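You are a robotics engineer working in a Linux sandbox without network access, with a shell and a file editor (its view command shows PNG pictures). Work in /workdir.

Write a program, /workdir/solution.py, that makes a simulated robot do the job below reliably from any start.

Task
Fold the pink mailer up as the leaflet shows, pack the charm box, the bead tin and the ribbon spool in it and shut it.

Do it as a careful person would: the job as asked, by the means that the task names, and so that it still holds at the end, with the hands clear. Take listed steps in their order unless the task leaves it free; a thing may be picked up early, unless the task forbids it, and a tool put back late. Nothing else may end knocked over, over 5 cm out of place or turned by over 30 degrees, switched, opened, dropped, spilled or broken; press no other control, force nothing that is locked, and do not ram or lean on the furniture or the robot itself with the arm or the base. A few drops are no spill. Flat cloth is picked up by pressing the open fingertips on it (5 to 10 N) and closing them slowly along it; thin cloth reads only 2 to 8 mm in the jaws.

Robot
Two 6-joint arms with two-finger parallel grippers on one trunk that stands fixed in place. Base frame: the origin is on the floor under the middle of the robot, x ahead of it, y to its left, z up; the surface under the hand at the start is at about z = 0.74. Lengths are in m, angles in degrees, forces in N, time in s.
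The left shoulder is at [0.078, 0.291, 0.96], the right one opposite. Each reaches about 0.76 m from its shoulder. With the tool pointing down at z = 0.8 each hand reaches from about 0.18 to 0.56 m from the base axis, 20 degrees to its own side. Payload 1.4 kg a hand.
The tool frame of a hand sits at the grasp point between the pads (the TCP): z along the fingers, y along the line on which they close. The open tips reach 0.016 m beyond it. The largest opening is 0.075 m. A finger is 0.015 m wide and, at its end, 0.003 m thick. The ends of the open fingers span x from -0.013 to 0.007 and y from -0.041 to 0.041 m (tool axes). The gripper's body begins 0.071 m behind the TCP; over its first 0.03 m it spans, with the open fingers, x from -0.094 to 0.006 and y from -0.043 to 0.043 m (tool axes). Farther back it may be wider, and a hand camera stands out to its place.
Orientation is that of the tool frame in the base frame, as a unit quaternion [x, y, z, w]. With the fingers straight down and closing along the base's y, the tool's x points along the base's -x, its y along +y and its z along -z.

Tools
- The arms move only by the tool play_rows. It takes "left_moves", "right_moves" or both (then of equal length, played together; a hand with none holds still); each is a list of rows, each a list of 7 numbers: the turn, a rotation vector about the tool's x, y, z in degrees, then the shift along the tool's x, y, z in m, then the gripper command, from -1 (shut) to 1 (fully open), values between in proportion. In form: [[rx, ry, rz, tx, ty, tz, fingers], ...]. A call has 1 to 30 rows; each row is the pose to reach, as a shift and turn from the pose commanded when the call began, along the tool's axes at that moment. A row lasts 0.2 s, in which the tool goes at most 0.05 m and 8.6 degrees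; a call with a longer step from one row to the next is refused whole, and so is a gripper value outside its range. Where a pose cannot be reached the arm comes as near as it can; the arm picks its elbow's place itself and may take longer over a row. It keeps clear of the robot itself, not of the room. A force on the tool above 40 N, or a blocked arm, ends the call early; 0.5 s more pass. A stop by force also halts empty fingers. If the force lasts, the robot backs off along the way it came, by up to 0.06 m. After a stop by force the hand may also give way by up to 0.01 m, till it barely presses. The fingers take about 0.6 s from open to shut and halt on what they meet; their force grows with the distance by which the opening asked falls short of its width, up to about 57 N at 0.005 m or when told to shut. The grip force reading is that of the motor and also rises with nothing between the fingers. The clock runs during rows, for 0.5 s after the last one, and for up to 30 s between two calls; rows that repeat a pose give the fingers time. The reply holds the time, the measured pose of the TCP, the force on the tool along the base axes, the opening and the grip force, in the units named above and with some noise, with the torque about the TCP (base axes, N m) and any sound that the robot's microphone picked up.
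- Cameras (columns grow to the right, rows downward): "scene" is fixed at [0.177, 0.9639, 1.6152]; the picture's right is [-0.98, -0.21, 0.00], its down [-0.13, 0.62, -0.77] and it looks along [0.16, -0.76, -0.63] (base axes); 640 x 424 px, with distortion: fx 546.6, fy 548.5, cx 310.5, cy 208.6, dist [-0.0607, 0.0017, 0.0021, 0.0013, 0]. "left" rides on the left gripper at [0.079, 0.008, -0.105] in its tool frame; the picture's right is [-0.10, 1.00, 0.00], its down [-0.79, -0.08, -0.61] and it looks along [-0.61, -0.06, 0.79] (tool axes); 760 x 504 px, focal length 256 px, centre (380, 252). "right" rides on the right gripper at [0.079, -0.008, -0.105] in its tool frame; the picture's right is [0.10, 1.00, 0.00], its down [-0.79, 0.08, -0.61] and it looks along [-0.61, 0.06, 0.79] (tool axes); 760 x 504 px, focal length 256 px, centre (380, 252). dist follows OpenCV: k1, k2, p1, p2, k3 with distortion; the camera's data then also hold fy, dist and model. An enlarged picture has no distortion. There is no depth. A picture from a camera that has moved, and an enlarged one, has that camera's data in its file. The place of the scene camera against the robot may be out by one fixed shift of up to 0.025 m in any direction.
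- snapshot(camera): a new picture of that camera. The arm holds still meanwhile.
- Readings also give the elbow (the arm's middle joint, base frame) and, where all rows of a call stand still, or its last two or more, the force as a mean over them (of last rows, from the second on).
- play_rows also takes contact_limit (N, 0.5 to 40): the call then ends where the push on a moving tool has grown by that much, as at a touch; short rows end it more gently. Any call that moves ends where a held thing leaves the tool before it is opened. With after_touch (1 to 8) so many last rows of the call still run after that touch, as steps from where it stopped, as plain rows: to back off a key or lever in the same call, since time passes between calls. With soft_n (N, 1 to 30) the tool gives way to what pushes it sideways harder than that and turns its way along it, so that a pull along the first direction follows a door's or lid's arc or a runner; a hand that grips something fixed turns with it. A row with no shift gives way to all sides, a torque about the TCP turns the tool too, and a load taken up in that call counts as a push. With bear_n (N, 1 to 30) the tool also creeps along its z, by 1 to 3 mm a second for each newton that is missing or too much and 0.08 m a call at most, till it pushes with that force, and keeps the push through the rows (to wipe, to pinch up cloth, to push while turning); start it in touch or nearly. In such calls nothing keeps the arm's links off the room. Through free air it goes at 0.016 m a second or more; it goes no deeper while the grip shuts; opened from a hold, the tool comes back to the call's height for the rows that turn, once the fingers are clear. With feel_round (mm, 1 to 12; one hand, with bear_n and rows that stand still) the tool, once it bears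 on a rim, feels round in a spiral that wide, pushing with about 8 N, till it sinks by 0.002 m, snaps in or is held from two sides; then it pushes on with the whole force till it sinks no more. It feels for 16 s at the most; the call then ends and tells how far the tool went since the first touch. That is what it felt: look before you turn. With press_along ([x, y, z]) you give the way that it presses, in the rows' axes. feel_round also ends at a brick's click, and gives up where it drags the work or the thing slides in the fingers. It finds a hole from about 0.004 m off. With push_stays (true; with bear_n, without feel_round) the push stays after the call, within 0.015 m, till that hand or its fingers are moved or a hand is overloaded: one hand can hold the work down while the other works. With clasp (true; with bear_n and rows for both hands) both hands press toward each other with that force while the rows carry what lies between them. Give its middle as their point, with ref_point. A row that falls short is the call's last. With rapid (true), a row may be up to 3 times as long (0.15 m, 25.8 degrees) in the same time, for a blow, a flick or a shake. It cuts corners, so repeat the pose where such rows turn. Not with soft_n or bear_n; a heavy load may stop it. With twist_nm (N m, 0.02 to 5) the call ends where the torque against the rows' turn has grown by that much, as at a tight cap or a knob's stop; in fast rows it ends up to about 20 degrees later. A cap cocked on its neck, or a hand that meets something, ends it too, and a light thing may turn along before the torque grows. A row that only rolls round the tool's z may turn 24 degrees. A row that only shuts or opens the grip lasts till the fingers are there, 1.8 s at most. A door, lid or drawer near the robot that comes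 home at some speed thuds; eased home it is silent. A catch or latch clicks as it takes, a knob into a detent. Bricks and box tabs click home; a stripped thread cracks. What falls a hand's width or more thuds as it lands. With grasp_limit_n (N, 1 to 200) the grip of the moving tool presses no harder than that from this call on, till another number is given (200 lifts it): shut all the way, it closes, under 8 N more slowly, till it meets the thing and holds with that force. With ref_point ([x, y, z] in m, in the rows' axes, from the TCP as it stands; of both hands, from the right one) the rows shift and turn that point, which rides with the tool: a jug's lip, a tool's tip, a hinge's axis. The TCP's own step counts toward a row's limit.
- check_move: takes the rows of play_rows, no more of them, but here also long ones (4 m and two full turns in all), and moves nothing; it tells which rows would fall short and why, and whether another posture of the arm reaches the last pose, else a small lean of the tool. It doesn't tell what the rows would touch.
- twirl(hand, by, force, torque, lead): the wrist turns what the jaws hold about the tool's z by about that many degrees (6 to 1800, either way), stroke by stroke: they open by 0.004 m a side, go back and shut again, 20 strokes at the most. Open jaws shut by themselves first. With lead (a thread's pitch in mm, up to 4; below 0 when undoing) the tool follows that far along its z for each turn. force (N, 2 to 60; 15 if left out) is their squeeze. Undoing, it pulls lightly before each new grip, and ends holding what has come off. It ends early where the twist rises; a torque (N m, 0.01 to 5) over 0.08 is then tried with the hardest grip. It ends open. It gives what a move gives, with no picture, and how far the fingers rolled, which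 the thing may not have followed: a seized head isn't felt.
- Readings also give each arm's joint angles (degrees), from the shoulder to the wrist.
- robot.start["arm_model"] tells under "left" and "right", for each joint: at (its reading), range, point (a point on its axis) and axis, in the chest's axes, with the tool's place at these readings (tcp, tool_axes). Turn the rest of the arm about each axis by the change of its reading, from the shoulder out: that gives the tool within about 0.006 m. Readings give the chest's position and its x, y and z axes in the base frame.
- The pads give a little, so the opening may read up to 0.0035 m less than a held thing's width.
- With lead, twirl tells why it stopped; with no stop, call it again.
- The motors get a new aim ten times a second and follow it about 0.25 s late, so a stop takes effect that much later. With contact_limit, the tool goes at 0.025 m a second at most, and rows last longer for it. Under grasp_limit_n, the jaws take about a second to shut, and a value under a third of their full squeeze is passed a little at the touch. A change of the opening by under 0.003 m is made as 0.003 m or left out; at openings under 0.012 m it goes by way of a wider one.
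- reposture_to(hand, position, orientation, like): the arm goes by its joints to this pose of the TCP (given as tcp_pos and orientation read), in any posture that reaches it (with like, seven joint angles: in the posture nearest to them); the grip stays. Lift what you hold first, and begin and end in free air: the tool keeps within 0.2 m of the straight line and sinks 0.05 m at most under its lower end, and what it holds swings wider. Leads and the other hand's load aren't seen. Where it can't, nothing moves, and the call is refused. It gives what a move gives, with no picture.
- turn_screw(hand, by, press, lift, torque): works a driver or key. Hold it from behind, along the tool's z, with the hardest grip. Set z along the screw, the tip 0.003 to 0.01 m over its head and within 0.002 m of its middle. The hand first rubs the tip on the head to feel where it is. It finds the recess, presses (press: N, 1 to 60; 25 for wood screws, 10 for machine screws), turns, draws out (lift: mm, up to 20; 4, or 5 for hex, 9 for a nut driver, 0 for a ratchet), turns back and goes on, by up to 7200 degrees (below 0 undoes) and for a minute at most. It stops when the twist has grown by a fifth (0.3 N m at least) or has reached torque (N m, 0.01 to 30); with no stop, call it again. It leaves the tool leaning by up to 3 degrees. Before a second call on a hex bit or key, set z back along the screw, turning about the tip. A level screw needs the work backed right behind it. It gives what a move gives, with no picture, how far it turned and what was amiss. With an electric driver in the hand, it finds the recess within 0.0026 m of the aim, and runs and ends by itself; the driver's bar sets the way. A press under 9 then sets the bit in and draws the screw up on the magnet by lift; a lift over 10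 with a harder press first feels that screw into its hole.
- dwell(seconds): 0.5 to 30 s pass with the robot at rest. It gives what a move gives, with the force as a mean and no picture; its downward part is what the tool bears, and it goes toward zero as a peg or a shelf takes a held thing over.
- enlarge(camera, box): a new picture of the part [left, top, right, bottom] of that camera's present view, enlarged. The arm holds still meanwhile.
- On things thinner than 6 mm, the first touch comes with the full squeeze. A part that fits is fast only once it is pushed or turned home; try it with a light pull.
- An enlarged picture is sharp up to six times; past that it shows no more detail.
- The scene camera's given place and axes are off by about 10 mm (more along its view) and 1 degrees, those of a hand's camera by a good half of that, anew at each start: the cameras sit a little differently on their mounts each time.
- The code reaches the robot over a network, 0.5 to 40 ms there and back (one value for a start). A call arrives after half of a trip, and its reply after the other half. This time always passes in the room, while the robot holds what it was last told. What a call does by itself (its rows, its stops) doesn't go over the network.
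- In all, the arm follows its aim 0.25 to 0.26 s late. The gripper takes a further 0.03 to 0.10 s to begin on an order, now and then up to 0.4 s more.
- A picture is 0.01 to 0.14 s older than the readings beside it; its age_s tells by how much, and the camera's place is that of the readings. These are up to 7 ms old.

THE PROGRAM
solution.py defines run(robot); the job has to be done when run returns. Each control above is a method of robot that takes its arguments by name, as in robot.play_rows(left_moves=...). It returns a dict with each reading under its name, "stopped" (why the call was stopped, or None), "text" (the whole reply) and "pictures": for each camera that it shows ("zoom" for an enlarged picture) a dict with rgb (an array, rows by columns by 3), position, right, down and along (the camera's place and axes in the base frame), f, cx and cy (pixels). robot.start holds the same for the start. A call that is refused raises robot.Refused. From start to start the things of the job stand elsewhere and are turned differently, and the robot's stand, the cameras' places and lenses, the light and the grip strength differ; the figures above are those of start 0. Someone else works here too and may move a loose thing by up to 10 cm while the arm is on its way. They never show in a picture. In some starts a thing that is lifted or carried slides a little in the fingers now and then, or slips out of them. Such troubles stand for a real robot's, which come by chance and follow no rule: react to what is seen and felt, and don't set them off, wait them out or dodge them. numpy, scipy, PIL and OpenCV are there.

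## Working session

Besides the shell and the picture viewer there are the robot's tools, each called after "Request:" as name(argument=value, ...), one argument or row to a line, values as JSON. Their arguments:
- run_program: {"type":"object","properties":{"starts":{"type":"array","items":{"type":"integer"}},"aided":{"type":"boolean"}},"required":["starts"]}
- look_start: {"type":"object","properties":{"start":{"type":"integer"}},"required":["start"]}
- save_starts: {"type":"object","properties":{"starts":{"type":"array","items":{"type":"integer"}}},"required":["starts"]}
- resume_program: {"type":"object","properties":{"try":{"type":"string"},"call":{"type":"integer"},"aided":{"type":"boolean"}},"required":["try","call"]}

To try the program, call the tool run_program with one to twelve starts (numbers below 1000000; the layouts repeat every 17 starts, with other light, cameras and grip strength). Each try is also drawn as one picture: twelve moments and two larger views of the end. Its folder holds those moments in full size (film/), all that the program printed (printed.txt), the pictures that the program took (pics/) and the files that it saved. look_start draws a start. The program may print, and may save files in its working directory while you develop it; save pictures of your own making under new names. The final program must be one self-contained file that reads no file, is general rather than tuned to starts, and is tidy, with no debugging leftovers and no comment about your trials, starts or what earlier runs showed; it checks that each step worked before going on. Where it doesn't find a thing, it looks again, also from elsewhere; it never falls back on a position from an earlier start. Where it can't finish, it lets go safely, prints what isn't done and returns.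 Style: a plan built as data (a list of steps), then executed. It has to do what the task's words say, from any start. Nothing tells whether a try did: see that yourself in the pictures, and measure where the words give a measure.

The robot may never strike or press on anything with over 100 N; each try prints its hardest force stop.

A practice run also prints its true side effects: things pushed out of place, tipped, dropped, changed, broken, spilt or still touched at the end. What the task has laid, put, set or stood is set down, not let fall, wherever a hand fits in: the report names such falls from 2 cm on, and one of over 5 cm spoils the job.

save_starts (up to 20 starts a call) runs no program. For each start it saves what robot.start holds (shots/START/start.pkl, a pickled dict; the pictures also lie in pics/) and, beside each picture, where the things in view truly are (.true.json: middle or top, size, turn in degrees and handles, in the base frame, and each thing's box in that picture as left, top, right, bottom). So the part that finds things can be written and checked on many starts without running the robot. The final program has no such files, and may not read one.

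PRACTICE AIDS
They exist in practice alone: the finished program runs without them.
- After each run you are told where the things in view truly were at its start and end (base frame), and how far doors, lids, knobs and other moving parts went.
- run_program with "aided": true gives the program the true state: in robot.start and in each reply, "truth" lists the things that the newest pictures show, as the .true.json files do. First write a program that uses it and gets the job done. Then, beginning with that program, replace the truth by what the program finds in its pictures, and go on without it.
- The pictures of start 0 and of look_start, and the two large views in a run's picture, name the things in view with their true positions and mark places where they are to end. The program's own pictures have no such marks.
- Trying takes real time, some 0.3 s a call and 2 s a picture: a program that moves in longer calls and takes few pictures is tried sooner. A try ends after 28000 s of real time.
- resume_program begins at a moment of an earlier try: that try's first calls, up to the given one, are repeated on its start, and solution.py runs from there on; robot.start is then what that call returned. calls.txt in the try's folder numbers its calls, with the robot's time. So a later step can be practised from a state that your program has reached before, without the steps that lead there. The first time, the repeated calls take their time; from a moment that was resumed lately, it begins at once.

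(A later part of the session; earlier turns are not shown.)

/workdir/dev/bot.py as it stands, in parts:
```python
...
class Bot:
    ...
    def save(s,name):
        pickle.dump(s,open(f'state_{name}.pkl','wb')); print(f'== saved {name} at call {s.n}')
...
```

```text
truly, at the start (base frame, m): pink mailer middle [0.325, -0.123, 0.741], turned -105.0 degrees; charm box middle [0.247, 0.194, 0.752], turned -85.0 degrees; pink mailer inside top [0.329, -0.125, 0.743], turned -105.0 degrees; bead tin middle [0.337, 0.195, 0.752], turned -99.0 degrees; ribbon spool middle [0.427, 0.196, 0.752], turned -74.0 degrees; order tray middle [0.337, 0.195, 0.744], turned -89.0 degrees; pink mailer front wall middle [0.238, -0.1, 0.741], turned to 0.0 degrees (shut 90.0, open 0.0); pink mailer left outer wall middle [0.358, -0.003, 0.741], turned to -0.0 degrees (shut 90.0, open 0.0); pink mailer back wall middle [0.413, -0.147, 0.741], turned to -0.0 degrees (shut 90.0, open 0.0); pink mailer left inner wall middle [0.377, 0.064, 0.741], turned to 0.0 degrees (shut 90.0, open 0.0); pink mailer left front ear middle [0.27, 0.012, 0.741], turned to -0.0 degrees (shut 90.0, open 0.0); pink mailer left back ear middle [0.442, -0.035, 0.741], turned to 0.0 degrees (shut 90.0, open 0.0); pink mailer left wall top middle [0.367, 0.031, 0.741], turned to 0.0 degrees (shut 90.0, open 0.0); pink mailer right outer wall middle [0.292, -0.244, 0.741], turned to -0.0 degrees (shut 90.0, open 0.0); pink mailer right front ear middle [0.209, -0.212, 0.741], turned to -0.0 degrees (shut 90.0, open 0.0); pink mailer right back ear middle [0.381, -0.259, 0.741], turned to 0.0 degrees (shut 90.0, open 0.0)
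truly, at the end (base frame, m): pink mailer middle [0.48, -0.092, 0.741], turned -99.0 degrees; bead tin middle [0.485, -0.09, 0.752], turned 163.0 degrees; pink mailer right wall top middle [0.466, -0.181, 0.805], turned to 81.4 degrees (shut 90.0, open 0.0); pink mailer left wall top middle [0.495, -0.003, 0.804], turned to 93.8 degrees (shut 90.0, open 0.0); pink mailer right lid wing middle [0.468, -0.174, 0.779], turned to 89.0 degrees (shut 90.0, open 0.0); pink mailer right outer wall middle [0.465, -0.185, 0.773], turned to 89.6 degrees (shut 90.0, open 0.0); pink mailer right inner wall middle [0.466, -0.178, 0.775], turned to 97.9 degrees (shut 90.0, open 0.0); pink mailer right front ear middle [0.433, -0.176, 0.772], turned to 89.5 degrees (shut 90.0, open 0.0); pink mailer left lid wing middle [0.494, -0.011, 0.779], turned to 89.0 degrees (shut 90.0, open 0.0); pink mailer left front ear middle [0.462, 0.002, 0.772], turned to 89.5 degrees (shut 90.0, open 0.0); pink mailer left outer wall middle [0.495, 0.0, 0.773], turned to 89.6 degrees (shut 90.0, open 0.0); pink mailer left inner wall middle [0.494, -0.007, 0.773], turned to 85.5 degrees (shut 90.0, open 0.0); pink mailer lid middle [0.481, -0.092, 0.802], turned to 91.1 degrees (shut 90.0, open 0.0); pink mailer back wall middle [0.538, -0.102, 0.773], turned to 91.2 degrees (shut 90.0, open 0.0); pink mailer front wall middle [0.422, -0.083, 0.773], turned to 89.2 degrees (shut 90.0, open 0.0); pink mailer tuck flap middle [0.425, -0.083, 0.772], turned to 88.5 degrees (shut 90.0, open 0.0)
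truly, parts that move: pink mailer front wall turns from 90 (shut) to 0 (open) degrees: 0 at the start, -0.3 to 146.8 on the way, 89.2 at the end; pink mailer left outer wall turns from 90 (shut) to 0 (open) degrees: -0 at the start, -0 to 90.7 on the way, 89.6 at the end; pink mailer back wall turns from 90 (shut) to 0 (open) degrees: -0 at the start, -0 to 144.6 on the way, 91.2 at the end; pink mailer left inner wall turns from 90 (shut) to 0 (open) degrees: 0 at the start, 0 to 108.9 on the way, 85.5 at the end; pink mailer left front ear turns from 90 (shut) to 0 (open) degrees: -0 at the start, -24.4 to 172 on the way, 89.5 at the end; pink mailer left back ear turns from 90 (shut) to 0 (open) degrees: 0 at the start, -19.1 to 166 on the way, 89.5 at the end; pink mailer left wall top turns from 90 (shut) to 0 (open) degrees: 0 at the start, -0.1 to 98.9 on the way, 93.8 at the end; pink mailer right outer wall turns from 90 (shut) to 0 (open) degrees: -0 at the start, -0 to 90.7 on the way, 89.6 at the end
The mailer is folded, packed and shut.

start 116: the program ran to its end; ended at 873 s after 922 calls; force stops 0; side effects: none; picture: runs/101_start116/film.png
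truly, at the start (base frame, m): pink mailer middle [0.275, -0.115, 0.741], turned -127.0 degrees; charm box middle [0.271, 0.158, 0.752], turned -84.0 degrees; pink mailer inside top [0.279, -0.118, 0.743], turned -127.0 degrees; bead tin middle [0.361, 0.162, 0.752], turned -98.0 degrees; ribbon spool middle [0.45, 0.165, 0.752], turned -73.0 degrees; order tray middle [0.361, 0.162, 0.744], turned -88.0 degrees; pink mailer back wall middle [0.348, -0.169, 0.741], turned to -0.0 degrees (shut 90.0, open 0.0); pink mailer left outer wall middle [0.35, -0.015, 0.741], turned to -0.0 degrees (shut 90.0, open 0.0); pink mailer left back ear middle [0.416, -0.075, 0.741], turned to 0.0 degrees (shut 90.0, open 0.0); pink mailer front wall middle [0.203, -0.061, 0.741], turned to 0.0 degrees (shut 90.0, open 0.0); pink mailer left wall top middle [0.371, 0.013, 0.741], turned to 0.0 degrees (shut 90.0, open 0.0); pink mailer left inner wall middle [0.391, 0.041, 0.741], turned to 0.0 degrees (shut 90.0, open 0.0); pink mailer left front ear middle [0.273, 0.031, 0.741], turned to -0.0 degrees (shut 90.0, open 0.0); pink mailer lid middle [0.42, -0.222, 0.741], turned to -0.0 degrees (shut 90.0, open 0.0); pink mailer right outer wall middle [0.201, -0.216, 0.741], turned to -0.0 degrees (shut 90.0, open 0.0); pink mailer right back ear middle [0.278, -0.262, 0.741], turned to 0.0 degrees (shut 90.0, open 0.0)
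truly, at the end (base frame, m): pink mailer middle [0.463, -0.099, 0.741], turned -105.0 degrees; pink mailer left wall top middle [0.487, -0.012, 0.804], turned to 94.8 degrees (shut 90.0, open 0.0); pink mailer right wall top middle [0.439, -0.186, 0.805], turned to 82.9 degrees (shut 90.0, open 0.0); pink mailer left front ear middle [0.455, -0.003, 0.772], turned to 89.5 degrees (shut 90.0, open 0.0); pink mailer left lid wing middle [0.486, -0.019, 0.779], turned to 88.1 degrees (shut 90.0, open 0.0); pink mailer left outer wall middle [0.488, -0.009, 0.773], turned to 89.6 degrees (shut 90.0, open 0.0); pink mailer left inner wall middle [0.486, -0.015, 0.773], turned to 85.4 degrees (shut 90.0, open 0.0); pink mailer right lid wing middle [0.442, -0.178, 0.779], turned to 89.0 degrees (shut 90.0, open 0.0); pink mailer right outer wall middle [0.438, -0.189, 0.773], turned to 89.6 degrees (shut 90.0, open 0.0); pink mailer right inner wall middle [0.44, -0.182, 0.774], turned to 96.4 degrees (shut 90.0, open 0.0); pink mailer lid middle [0.463, -0.099, 0.802], turned to 91.1 degrees (shut 90.0, open 0.0); pink mailer front wall middle [0.406, -0.083, 0.773], turned to 89.2 degrees (shut 90.0, open 0.0); pink mailer tuck flap middle [0.409, -0.084, 0.772], turned to 88.5 degrees (shut 90.0, open 0.0); order tray middle [0.361, 0.162, 0.744], turned -88.0 degrees; pink mailer back wall middle [0.519, -0.114, 0.773], turned to 91.2 degrees (shut 90.0, open 0.0); mailer leaflet middle [0.784, 0.012, 0.873], turned -86.0 degrees
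truly, parts that move: pink mailer back wall turns from 90 (shut) to 0 (open) degrees: -0 at the start, -0 to 144.1 on the way, 91.2 at the end; pink mailer left outer wall turns from 90 (shut) to 0 (open) degrees: -0 at the start, -0 to 90.7 on the way, 89.6 at the end; pink mailer left back ear turns from 90 (shut) to 0 (open) degrees: 0 at the start, -17.7 to 169.7 on the way, 89.5 at the end; pink mailer front wall turns from 90 (shut) to 0 (open) degrees: 0 at the start, -0.7 to 146.6 on the way, 89.2 at the end; pink mailer left wall top turns from 90 (shut) to 0 (open) degrees: 0 at the start, 0 to 99.1 on the way, 94.8 at the end; pink mailer left inner wall turns from 90 (shut) to 0 (open) degrees: 0 at the start, 0 to 99.6 on the way, 85.4 at the end; pink mailer left front ear turns from 90 (shut) to 0 (open) degrees: -0 at the start, -23.9 to 167.4 on the way, 89.5 at the end; pink mailer lid turns from 90 (shut) to 0 (open) degrees: -0 at the start, -42.8 to 91.1 on the way, 91.1 at the end
The mailer is folded, packed and shut.

start 117: the program ran to its end; ended at 878 s after 943 calls; force stops 0; side effects: none; picture: runs/101_start117/film.png
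truly, at the start (base frame, m): pink mailer middle [0.35, -0.231, 0.741], turned -85.0 degrees; charm box middle [0.353, 0.071, 0.752], turned -70.0 degrees; pink mailer inside top [0.354, -0.231, 0.743], turned -85.0 degrees; bead tin middle [0.44, 0.096, 0.752], turned -84.0 degrees; ribbon spool middle [0.526, 0.121, 0.752], turned -59.0 degrees; pink mailer right outer wall middle [0.361, -0.356, 0.741], turned to -0.0 degrees (shut 90.0, open 0.0); pink mailer back wall middle [0.44, -0.223, 0.741], turned to -0.0 degrees (shut 90.0, open 0.0); pink mailer right back ear middle [0.449, -0.339, 0.741], turned to 0.0 degrees (shut 90.0, open 0.0); pink mailer front wall middle [0.26, -0.24, 0.741], turned to 0.0 degrees (shut 90.0, open 0.0); order tray middle [0.44, 0.096, 0.744], turned -74.0 degrees; pink mailer left inner wall middle [0.332, -0.038, 0.741], turned to 0.0 degrees (shut 90.0, open 0.0); pink mailer right wall top middle [0.365, -0.391, 0.741], turned to 0.0 degrees (shut 90.0, open 0.0); pink mailer right front ear middle [0.272, -0.355, 0.741], turned to -0.0 degrees (shut 90.0, open 0.0); pink mailer left wall top middle [0.335, -0.072, 0.741], turned to 0.0 degrees (shut 90.0, open 0.0); pink mailer right inner wall middle [0.368, -0.425, 0.741], turned to 0.0 degrees (shut 90.0, open 0.0); pink mailer left outer wall middle [0.339, -0.107, 0.741], turned to -0.0 degrees (shut 90.0, open 0.0)
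truly, at the end (base frame, m): pink mailer middle [0.478, -0.089, 0.741], turned -101.0 degrees; pink mailer right wall top middle [0.461, -0.177, 0.805], turned to 80.3 degrees (shut 90.0, open 0.0); pink mailer left wall top middle [0.495, 0.0, 0.804], turned to 94.0 degrees (shut 90.0, open 0.0); pink mailer right lid wing middle [0.463, -0.17, 0.779], turned to 89.0 degrees (shut 90.0, open 0.0); pink mailer right outer wall middle [0.46, -0.181, 0.773], turned to 89.6 degrees (shut 90.0, open 0.0); pink mailer right inner wall middle [0.461, -0.174, 0.775], turned to 99.0 degrees (shut 90.0, open 0.0); pink mailer right front ear middle [0.428, -0.171, 0.772], turned to 89.5 degrees (shut 90.0, open 0.0); pink mailer left lid wing middle [0.494, -0.008, 0.779], turned to 89.0 degrees (shut 90.0, open 0.0); pink mailer left front ear middle [0.463, 0.006, 0.772], turned to 89.5 degrees (shut 90.0, open 0.0); pink mailer left outer wall middle [0.496, 0.003, 0.773], turned to 89.6 degrees (shut 90.0, open 0.0); pink mailer left inner wall middle [0.494, -0.004, 0.773], turned to 85.4 degrees (shut 90.0, open 0.0); pink mailer lid middle [0.478, -0.089, 0.802], turned to 91.2 degrees (shut 90.0, open 0.0); order tray middle [0.436, 0.097, 0.744], turned -75.0 degrees; pink mailer back wall middle [0.535, -0.1, 0.773], turned to 91.1 degrees (shut 90.0, open 0.0); pink mailer front wall middle [0.42, -0.078, 0.773], turned to 89.2 degrees (shut 90.0, open 0.0); pink mailer tuck flap middle [0.423, -0.078, 0.772], turned to 88.4 degrees (shut 90.0, open 0.0)
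truly, parts that move: pink mailer right outer wall turns from 90 (shut) to 0 (open) degrees: -0 at the start, -0.1 to 90.8 on the way, 89.6 at the end; pink mailer back wall turns from 90 (shut) to 0 (open) degrees: -0 at the start, -0 to 141.5 on the way, 91.1 at the end; pink mailer right back ear turns from 90 (shut) to 0 (open) degrees: 0 at the start, -11.3 to 164.8 on the way, 89.5 at the end; pink mailer front wall turns from 90 (shut) to 0 (open) degrees: 0 at the start, -0.4 to 146.1 on the way, 89.2 at the end; pink mailer left inner wall turns from 90 (shut) to 0 (open) degrees: 0 at the start, 0 to 103.2 on the way, 85.4 at the end; pink mailer right wall top turns from 90 (shut) to 0 (open) degrees: 0 at the start, -0.1 to 97.3 on the way, 80.3 at the end; pink mailer right front ear turns from 90 (shut) to 0 (open) degrees: -0 at the start, -22.5 to 172 on the way, 89.5 at the end; pink mailer left wall top turns from 90 (shut) to 0 (open) degrees: 0 at the start, 0 to 99 on the way, 94 at the end
The mailer is folded, packed and shut.

start 118: the program ran to its end; ended at 842 s after 919 calls; force stops 0; side effects: none; picture: runs/101_start118/film.png
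truly, at the start (base frame, m): pink mailer middle [0.284, -0.196, 0.741], turned -107.0 degrees; charm box middle [0.266, 0.149, 0.752], turned -83.0 degrees; pink mailer inside top [0.288, -0.197, 0.743], turned -107.0 degrees; bead tin middle [0.355, 0.154, 0.752], turned -97.0 degrees; ribbon spool middle [0.445, 0.158, 0.752], turned -72.0 degrees; pink mailer left outer wall middle [0.321, -0.077, 0.741], turned to -0.0 degrees (shut 90.0, open 0.0); pink mailer left wall top middle [0.331, -0.043, 0.741], turned to 0.0 degrees (shut 90.0, open 0.0); pink mailer left back ear middle [0.404, -0.111, 0.741], turned to 0.0 degrees (shut 90.0, open 0.0); pink mailer left front ear middle [0.233, -0.059, 0.741], turned to -0.0 degrees (shut 90.0, open 0.0); pink mailer left inner wall middle [0.341, -0.01, 0.741], turned to 0.0 degrees (shut 90.0, open 0.0); pink mailer back wall middle [0.371, -0.223, 0.741], turned to -0.0 degrees (shut 90.0, open 0.0); pink mailer front wall middle [0.198, -0.17, 0.741], turned to 0.0 degrees (shut 90.0, open 0.0); pink mailer left lid wing middle [0.487, -0.148, 0.741], turned to 0.0 degrees (shut 90.0, open 0.0); pink mailer lid middle [0.456, -0.248, 0.741], turned to -0.0 degrees (shut 90.0, open 0.0); pink mailer right outer wall middle [0.248, -0.316, 0.741], turned to -0.0 degrees (shut 90.0, open 0.0); pink mailer right back ear middle [0.336, -0.333, 0.741], turned to 0.0 degrees (shut 90.0, open 0.0)
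truly, at the end (base frame, m): pink mailer middle [0.48, -0.091, 0.741], turned -100.0 degrees; ribbon spool middle [0.473, -0.135, 0.751], turned -169.0 degrees; pink mailer left wall top middle [0.497, -0.002, 0.804], turned to 93.9 degrees (shut 90.0, open 0.0); pink mailer right wall top middle [0.464, -0.179, 0.805], turned to 81.5 degrees (shut 90.0, open 0.0); pink mailer left lid wing middle [0.496, -0.01, 0.779], turned to 89.0 degrees (shut 90.0, open 0.0); pink mailer left front ear middle [0.464, 0.004, 0.772], turned to 89.5 degrees (shut 90.0, open 0.0); pink mailer left outer wall middle [0.497, 0.001, 0.773], turned to 89.6 degrees (shut 90.0, open 0.0); pink mailer left inner wall middle [0.496, -0.006, 0.773], turned to 85.4 degrees (shut 90.0, open 0.0); pink mailer right lid wing middle [0.466, -0.172, 0.779], turned to 89.0 degrees (shut 90.0, open 0.0); pink mailer right outer wall middle [0.463, -0.182, 0.773], turned to 89.6 degrees (shut 90.0, open 0.0); pink mailer right inner wall middle [0.465, -0.175, 0.775], turned to 97.8 degrees (shut 90.0, open 0.0); pink mailer right front ear middle [0.431, -0.173, 0.772], turned to 89.5 degrees (shut 90.0, open 0.0); pink mailer lid middle [0.481, -0.091, 0.802], turned to 91.1 degrees (shut 90.0, open 0.0); pink mailer front wall middle [0.422, -0.08, 0.773], turned to 89.2 degrees (shut 90.0, open 0.0); pink mailer tuck flap middle [0.425, -0.08, 0.772], turned to 88.5 degrees (shut 90.0, open 0.0); order tray middle [0.355, 0.154, 0.744], turned -87.0 degrees
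truly, parts that move: pink mailer left outer wall turns from 90 (shut) to 0 (open) degrees: -0 at the start, -0 to 90.7 on the way, 89.6 at the end; pink mailer left wall top turns from 90 (shut) to 0 (open) degrees: 0 at the start, 0 to 99 on the way, 93.9 at the end; pink mailer left back ear turns from 90 (shut) to 0 (open) degrees: 0 at the start, -23 to 168.7 on the way, 89.5 at the end; pink mailer left front ear turns from 90 (shut) to 0 (open) degrees: -0 at the start, -23.6 to 169.7 on the way, 89.5 at the end; pink mailer left inner wall turns from 90 (shut) to 0 (open) degrees: 0 at the start, 0 to 108.2 on the way, 85.4 at the end; pink mailer back wall turns from 90 (shut) to 0 (open) degrees: -0 at the start, -0 to 146.1 on the way, 91.2 at the end; pink mailer front wall turns from 90 (shut) to 0 (open) degrees: 0 at the start, -0.5 to 146.5 on the way, 89.2 at the end; pink mailer left lid wing turns from 90 (shut) to 0 (open) degrees: 0 at the start, -2.1 to 92.3 on the way, 89 at the end
The mailer is folded, packed and shut.
```

```bash
cd /workdir; cp solution.py old/solution_101.py; cp -r src old/src_101; cat > dev/fin.py <<'P'
"""last view into the open box and last close view of the shut one, for each start of a run"""
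import sys,glob,os
from PIL import Image, ImageDraw
run=sys.argv[1]; D=sorted(glob.glob(f'/workdir/runs/{run}_*')); w,h=320,212
W=Image.new('RGB',(w*4,h*(-(-len(D)*2//4))))
for j,d in enumerate(D):
    P=sorted(glob.glob(d+'/pics/*.png'),key=lambda p:int(os.path.basename(p).split('_')[0]))
    a=[p for p in P if p.endswith('_left.png')]; z=[p for p in P if p.endswith('zoom.png')]
    num=lambda p:int(os.path.basename(p).split('_')[0])
    k=int(sys.argv[2]) if len(sys.argv)>2 else -2
    for i,p in enumerate((a[k],z[-1])):
        im=Image.open(p).convert('RGB')
        if i==0: im=im.crop((190,0,570,252))
        im=im.resize((w,h),Image.LANCZOS); ImageDraw.Draw(im).text((3,3),d.split('_')[-1]+' '+os.path.basename(p),fill=(0,0,255)); n=2*j+i; W.paste(im,(n%4*w,n//4*h))
W.save('/tmp/a.png')
P
ls runs/101_start113/pics/*.png | awk -F/ '{print $NF}' | sort -n | tr '\n' ' ' | sed 's/.png//g' | cut -c 700-2500; python3 dev/fin.py 101 -1; cat runs/101_start113/printed.txt
```

```text
371_right 385_zoom 398_zoom 417_zoom 418_zoom 421_right 430_zoom 453_zoom 454_zoom 457_left 469_zoom 687_zoom 688_zoom 692_left 703_zoom 783_zoom 784_zoom 788_right 797_zoom 873_zoom 874_zoom 877_right 897_zoom 898_zoom 903_left 906_left 920_right 923_left 943_left 946_zoom 947_zoom 952_left 955_left 969_right 972_left 991_left 995_zoom 996_zoom 1001_left 1004_left 1020_left 1039_left 1042_zoom 1043_zoom 1048_left 1051_left 1064_right 1067_left 1086_left 1089_zoom 1090_zoom 1093_right 1112_zoom 1113_zoom 1116_right 1126_zoom 1151_zoom 1171_zoom 1172_zoom 1176_left 1185_zoom 1252_zoom 1253_zoom 1256_right 1270_zoom 1271_zoom 
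The mailer is folded, packed and shut.
```

View /tmp/a.png

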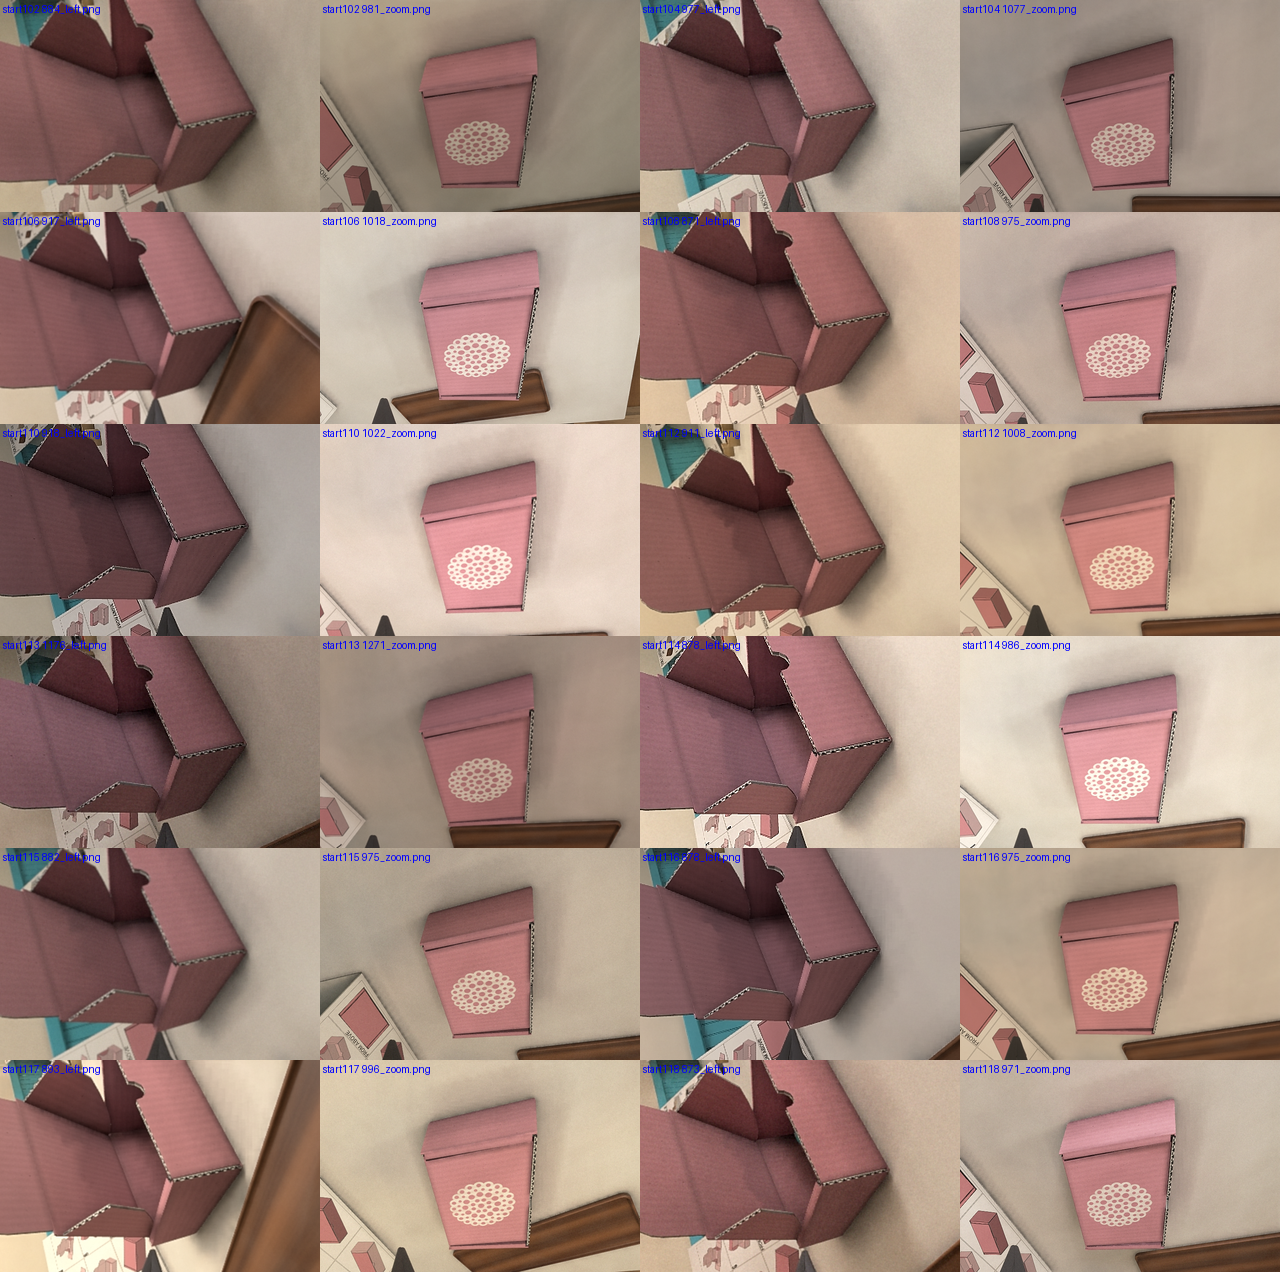

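```bash
cd /workdir; python3 dev/fin.py 101 -2; python3 - <<'P'
from PIL import Image
im=Image.open('/tmp/a.png'); W=Image.new('RGB',(1280,636))
for j in range(12): W.paste(im.crop((j%2*640,j//2*212,j%2*640+320,j//2*212+212)),(j%4*320,j//4*212))
W.save('/tmp/a.png')
P
```

```text
(no output)
```

View /tmp/a.png

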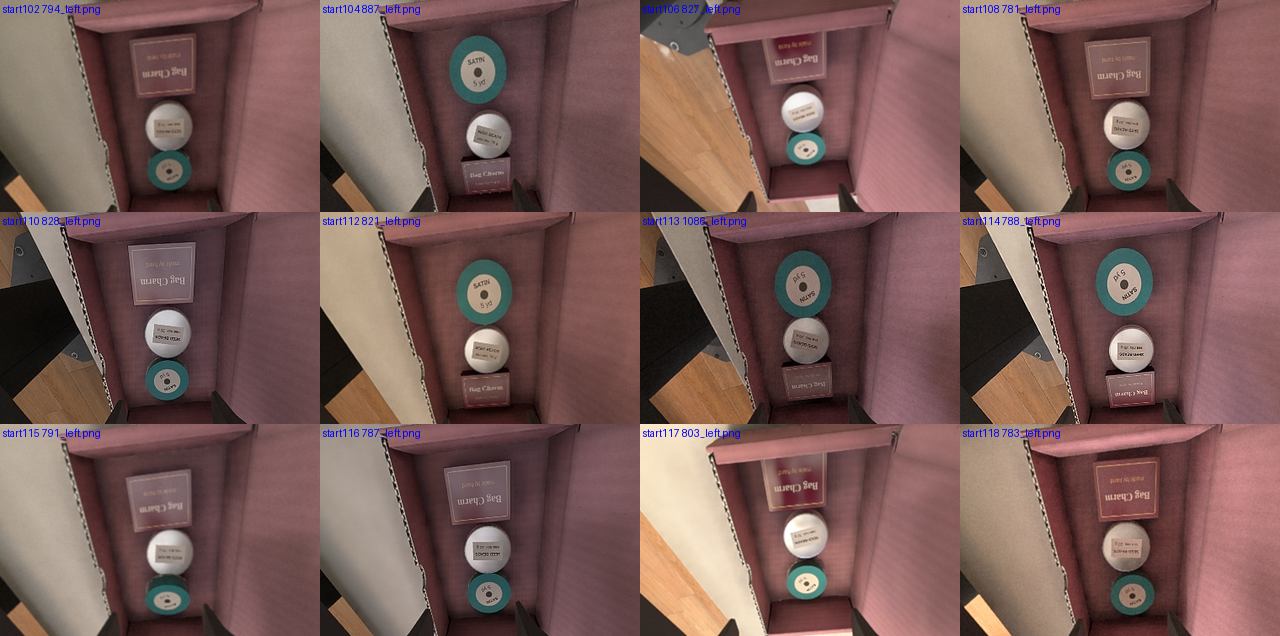

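```bash
cd /workdir; python3 - <<'P'
from PIL import Image
a=Image.open('runs/101_start115/pics/791_left.png').crop((300,110,480,250)).resize((640,498),Image.LANCZOS)
b=Image.open('runs/101_start113/pics/687_zoom.png').resize((640,424))
W=Image.new('RGB',(1280,498)); W.paste(a,(0,0)); W.paste(b,(640,0)); W.save('/tmp/a.png')
P
sed -n '440,446p' runs/101_start113/calls.txt | cut -c1-200; wc -l runs/101_start113/calls.txt; ls runs/101_start113
```

```text
440 482.5 s check_move
441 483.6 s play_rows
442 483.7 s check_move
443 484.8 s play_rows
444 484.8 s check_move
445 485.6 s play_rows
446 485.7 s check_move
1213 runs/101_start113/calls.txt
calls.txt
film
film.png
pics
printed.txt
solution.py
```

View /tmp/a.png

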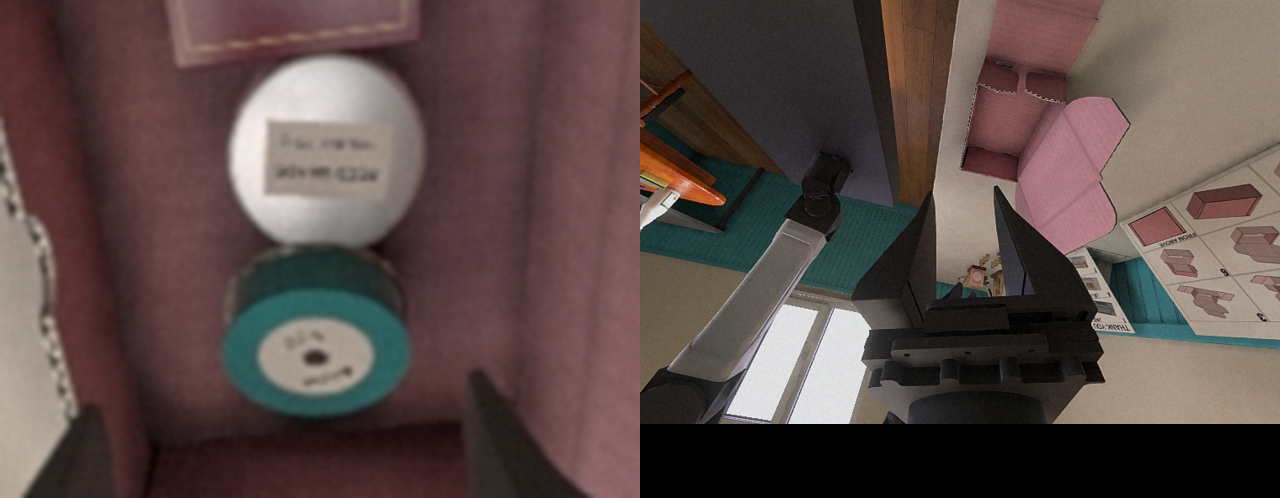

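```bash
cd /workdir; cp dev/full_stub.py solution.py; cat solution.py
```

```text
import sys; sys.path.insert(0,'/workdir/dev')
from dv import *
run=dev()
```

Request:
run_program(
  starts=[113,115,103,105,107,109,111,119,120,121,122,123],
  aided=true,
)

```text
start 113: the program ran to its end; ended at 888 s after 950 calls; force stops 0; side effects: none; picture: runs/102_start113/film.png
truly, at the start (base frame, m): pink mailer middle [0.421, -0.143, 0.741], turned -74.0 degrees; charm box middle [0.376, 0.173, 0.752], turned -98.0 degrees; pink mailer inside top [0.424, -0.142, 0.743], turned -74.0 degrees; bead tin middle [0.464, 0.154, 0.752], turned -112.0 degrees; ribbon spool middle [0.552, 0.136, 0.752], turned -87.0 degrees; pink mailer front wall middle [0.334, -0.168, 0.741], turned to 0.0 degrees (shut 90.0, open 0.0); pink mailer left front ear middle [0.304, -0.055, 0.741], turned to -0.0 degrees (shut 90.0, open 0.0); pink mailer left outer wall middle [0.387, -0.023, 0.741], turned to -0.0 degrees (shut 90.0, open 0.0); pink mailer right front ear middle [0.366, -0.279, 0.741], turned to -0.0 degrees (shut 90.0, open 0.0); pink mailer left wall top middle [0.378, 0.011, 0.741], turned to 0.0 degrees (shut 90.0, open 0.0); pink mailer left inner wall middle [0.368, 0.044, 0.741], turned to 0.0 degrees (shut 90.0, open 0.0); pink mailer right outer wall middle [0.454, -0.264, 0.741], turned to -0.0 degrees (shut 90.0, open 0.0); pink mailer back wall middle [0.508, -0.119, 0.741], turned to -0.0 degrees (shut 90.0, open 0.0); pink mailer left back ear middle [0.475, -0.008, 0.741], turned to 0.0 degrees (shut 90.0, open 0.0); pink mailer right wall top middle [0.464, -0.297, 0.741], turned to 0.0 degrees (shut 90.0, open 0.0); pink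 mailer right back ear middle [0.538, -0.231, 0.741], turned to 0.0 degrees (shut 90.0, open 0.0)
truly, at the end (base frame, m): pink mailer middle [0.474, -0.096, 0.741], turned -101.0 degrees; charm box middle [0.463, -0.147, 0.751], turned 170.0 degrees; pink mailer left wall top middle [0.491, -0.008, 0.804], turned to 93.9 degrees (shut 90.0, open 0.0); pink mailer right wall top middle [0.457, -0.185, 0.805], turned to 80.6 degrees (shut 90.0, open 0.0); pink mailer left lid wing middle [0.49, -0.015, 0.779], turned to 89.0 degrees (shut 90.0, open 0.0); pink mailer left front ear middle [0.459, -0.001, 0.772], turned to 89.5 degrees (shut 90.0, open 0.0); pink mailer left outer wall middle [0.492, -0.004, 0.773], turned to 89.6 degrees (shut 90.0, open 0.0); pink mailer right lid wing middle [0.459, -0.177, 0.779], turned to 89.0 degrees (shut 90.0, open 0.0); pink mailer left inner wall middle [0.491, -0.011, 0.773], turned to 85.4 degrees (shut 90.0, open 0.0); pink mailer right outer wall middle [0.456, -0.188, 0.773], turned to 89.6 degrees (shut 90.0, open 0.0); pink mailer right inner wall middle [0.458, -0.181, 0.775], turned to 98.6 degrees (shut 90.0, open 0.0); pink mailer right front ear middle [0.424, -0.178, 0.772], turned to 89.5 degrees (shut 90.0, open 0.0); pink mailer lid middle [0.474, -0.096, 0.802], turned to 91.1 degrees (shut 90.0, open 0.0); order tray middle [0.464, 0.154, 0.744], turned -102.0 degrees; pink mailer front wall middle [0.416, -0.085, 0.773], turned to 89.2 degrees (shut 90.0, open 0.0); pink mailer tuck flap middle [0.419, -0.085, 0.772], turned to 88.5 degrees (shut 90.0, open 0.0)
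truly, parts that move: pink mailer front wall turns from 90 (shut) to 0 (open) degrees: 0 at the start, -0.6 to 146.6 on the way, 89.2 at the end; pink mailer left front ear turns from 90 (shut) to 0 (open) degrees: -0 at the start, -23.9 to 172 on the way, 89.5 at the end; pink mailer left outer wall turns from 90 (shut) to 0 (open) degrees: -0 at the start, -0 to 90.7 on the way, 89.6 at the end; pink mailer right front ear turns from 90 (shut) to 0 (open) degrees: -0 at the start, -23.9 to 172 on the way, 89.5 at the end; pink mailer left wall top turns from 90 (shut) to 0 (open) degrees: 0 at the start, -0.1 to 98.8 on the way, 93.9 at the end; pink mailer left inner wall turns from 90 (shut) to 0 (open) degrees: 0 at the start, 0 to 110.8 on the way, 85.4 at the end; pink mailer right outer wall turns from 90 (shut) to 0 (open) degrees: -0 at the start, -0 to 90.7 on the way, 89.6 at the end; pink mailer back wall turns from 90 (shut) to 0 (open) degrees: -0 at the start, -0 to 144.5 on the way, 91.2 at the end
The mailer is folded, packed and shut.

start 115: the program ran to its end; ended at 853 s after 935 calls; force stops 0; side effects: none; picture: runs/102_start115/film.png
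truly, at the start (base frame, m): pink mailer middle [0.325, -0.123, 0.741], turned -105.0 degrees; charm box middle [0.247, 0.194, 0.752], turned -85.0 degrees; pink mailer inside top [0.329, -0.125, 0.743], turned -105.0 degrees; bead tin middle [0.337, 0.195, 0.752], turned -99.0 degrees; ribbon spool middle [0.427, 0.196, 0.752], turned -74.0 degrees; order tray middle [0.337, 0.195, 0.744], turned -89.0 degrees; pink mailer front wall middle [0.238, -0.1, 0.741], turned to 0.0 degrees (shut 90.0, open 0.0); pink mailer left outer wall middle [0.358, -0.003, 0.741], turned to -0.0 degrees (shut 90.0, open 0.0); pink mailer back wall middle [0.413, -0.147, 0.741], turned to -0.0 degrees (shut 90.0, open 0.0); pink mailer left inner wall middle [0.377, 0.064, 0.741], turned to 0.0 degrees (shut 90.0, open 0.0); pink mailer left front ear middle [0.27, 0.012, 0.741], turned to -0.0 degrees (shut 90.0, open 0.0); pink mailer left back ear middle [0.442, -0.035, 0.741], turned to 0.0 degrees (shut 90.0, open 0.0); pink mailer left wall top middle [0.367, 0.031, 0.741], turned to 0.0 degrees (shut 90.0, open 0.0); pink mailer right outer wall middle [0.292, -0.244, 0.741], turned to -0.0 degrees (shut 90.0, open 0.0); pink mailer right front ear middle [0.209, -0.212, 0.741], turned to -0.0 degrees (shut 90.0, open 0.0); pink mailer right back ear middle [0.381, -0.259, 0.741], turned to 0.0 degrees (shut 90.0, open 0.0)
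truly, at the end (base frame, m): pink mailer middle [0.476, -0.089, 0.741], turned -102.0 degrees; ribbon spool middle [0.463, -0.131, 0.76], turned -176.0 degrees; pink mailer right wall top middle [0.457, -0.177, 0.805], turned to 81.2 degrees (shut 90.0, open 0.0); pink mailer left wall top middle [0.495, -0.001, 0.804], turned to 93.9 degrees (shut 90.0, open 0.0); pink mailer right lid wing middle [0.459, -0.17, 0.779], turned to 89.0 degrees (shut 90.0, open 0.0); pink mailer right outer wall middle [0.456, -0.18, 0.773], turned to 89.6 degrees (shut 90.0, open 0.0); pink mailer right inner wall middle [0.458, -0.174, 0.775], turned to 98.1 degrees (shut 90.0, open 0.0); pink mailer left lid wing middle [0.494, -0.009, 0.779], turned to 89.0 degrees (shut 90.0, open 0.0); pink mailer left front ear middle [0.462, 0.006, 0.772], turned to 89.5 degrees (shut 90.0, open 0.0); pink mailer left outer wall middle [0.496, 0.002, 0.773], turned to 89.6 degrees (shut 90.0, open 0.0); pink mailer right front ear middle [0.425, -0.17, 0.772], turned to 89.5 degrees (shut 90.0, open 0.0); pink mailer left inner wall middle [0.494, -0.005, 0.773], turned to 85.5 degrees (shut 90.0, open 0.0); pink mailer lid middle [0.476, -0.089, 0.802], turned to 91.1 degrees (shut 90.0, open 0.0); pink mailer back wall middle [0.533, -0.101, 0.773], turned to 91.2 degrees (shut 90.0, open 0.0); pink mailer front wall middle [0.418, -0.077, 0.773], turned to 89.2 degrees (shut 90.0, open 0.0); pink mailer tuck flap middle [0.421, -0.077, 0.772], turned to 88.5 degrees (shut 90.0, open 0.0)
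truly, parts that move: pink mailer front wall turns from 90 (shut) to 0 (open) degrees: 0 at the start, -0.3 to 146.6 on the way, 89.2 at the end; pink mailer left outer wall turns from 90 (shut) to 0 (open) degrees: -0 at the start, -0 to 90.7 on the way, 89.6 at the end; pink mailer back wall turns from 90 (shut) to 0 (open) degrees: -0 at the start, -0 to 146.1 on the way, 91.2 at the end; pink mailer left inner wall turns from 90 (shut) to 0 (open) degrees: 0 at the start, 0 to 109.7 on the way, 85.5 at the end; pink mailer left front ear turns from 90 (shut) to 0 (open) degrees: -0 at the start, -24 to 171.4 on the way, 89.5 at the end; pink mailer left back ear turns from 90 (shut) to 0 (open) degrees: 0 at the start, -23 to 168.2 on the way, 89.5 at the end; pink mailer left wall top turns from 90 (shut) to 0 (open) degrees: 0 at the start, -0.1 to 99 on the way, 93.9 at the end; pink mailer right outer wall turns from 90 (shut) to 0 (open) degrees: -0 at the start, -0 to 90.7 on the way, 89.6 at the end
The mailer is folded, packed and shut.

start 103: the program ran to its end; ended at 875 s after 946 calls; force stops 0; side effects: none; picture: runs/102_start103/film.png
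truly, at the start (base frame, m): pink mailer middle [0.409, -0.252, 0.741], turned -63.0 degrees; charm box middle [0.377, 0.102, 0.752], turned -81.0 degrees; pink mailer inside top [0.412, -0.25, 0.743], turned -63.0 degrees; bead tin middle [0.466, 0.11, 0.752], turned -95.0 degrees; ribbon spool middle [0.556, 0.118, 0.752], turned -70.0 degrees; pink mailer front wall middle [0.328, -0.293, 0.741], turned to 0.0 degrees (shut 90.0, open 0.0); pink mailer left front ear middle [0.276, -0.189, 0.741], turned to -0.0 degrees (shut 90.0, open 0.0); pink mailer left outer wall middle [0.352, -0.14, 0.741], turned to -0.0 degrees (shut 90.0, open 0.0); pink mailer left wall top middle [0.336, -0.109, 0.741], turned to 0.0 degrees (shut 90.0, open 0.0); pink mailer left inner wall middle [0.321, -0.079, 0.741], turned to 0.0 degrees (shut 90.0, open 0.0); pink mailer right front ear middle [0.382, -0.396, 0.741], turned to -0.0 degrees (shut 90.0, open 0.0); pink mailer back wall middle [0.489, -0.211, 0.741], turned to -0.0 degrees (shut 90.0, open 0.0); pink mailer left back ear middle [0.436, -0.108, 0.741], turned to 0.0 degrees (shut 90.0, open 0.0); pink mailer right outer wall middle [0.465, -0.363, 0.741], turned to -0.0 degrees (shut 90.0, open 0.0); pink mailer right wall top middle [0.481, -0.395, 0.741], turned to 0.0 degrees (shut 90.0, open 0.0); pink mailer right back ear middle [0.541, -0.315, 0.741], turned to 0.0 degrees (shut 90.0, open 0.0)
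truly, at the end (base frame, m): pink mailer middle [0.473, -0.084, 0.741], turned -102.0 degrees; pink mailer right wall top middle [0.455, -0.172, 0.805], turned to 81.4 degrees (shut 90.0, open 0.0); pink mailer left wall top middle [0.491, 0.005, 0.804], turned to 93.9 degrees (shut 90.0, open 0.0); pink mailer right lid wing middle [0.457, -0.165, 0.779], turned to 89.0 degrees (shut 90.0, open 0.0); pink mailer left lid wing middle [0.49, -0.003, 0.779], turned to 89.0 degrees (shut 90.0, open 0.0); pink mailer left front ear middle [0.459, 0.011, 0.772], turned to 89.5 degrees (shut 90.0, open 0.0); pink mailer right outer wall middle [0.454, -0.175, 0.773], turned to 89.6 degrees (shut 90.0, open 0.0); pink mailer left outer wall middle [0.492, 0.008, 0.773], turned to 89.6 degrees (shut 90.0, open 0.0); pink mailer right inner wall middle [0.455, -0.168, 0.775], turned to 97.9 degrees (shut 90.0, open 0.0); pink mailer left inner wall middle [0.491, 0.001, 0.773], turned to 85.4 degrees (shut 90.0, open 0.0); pink mailer right front ear middle [0.422, -0.165, 0.772], turned to 89.5 degrees (shut 90.0, open 0.0); pink mailer lid middle [0.473, -0.084, 0.802], turned to 91.1 degrees (shut 90.0, open 0.0); order tray middle [0.466, 0.11, 0.744], turned -85.0 degrees; pink mailer front wall middle [0.415, -0.072, 0.773], turned to 89.2 degrees (shut 90.0, open 0.0); pink mailer tuck flap middle [0.418, -0.072, 0.772], turned to 88.5 degrees (shut 90.0, open 0.0); pink mailer back wall middle [0.53, -0.096, 0.773], turned to 91.2 degrees (shut 90.0, open 0.0)
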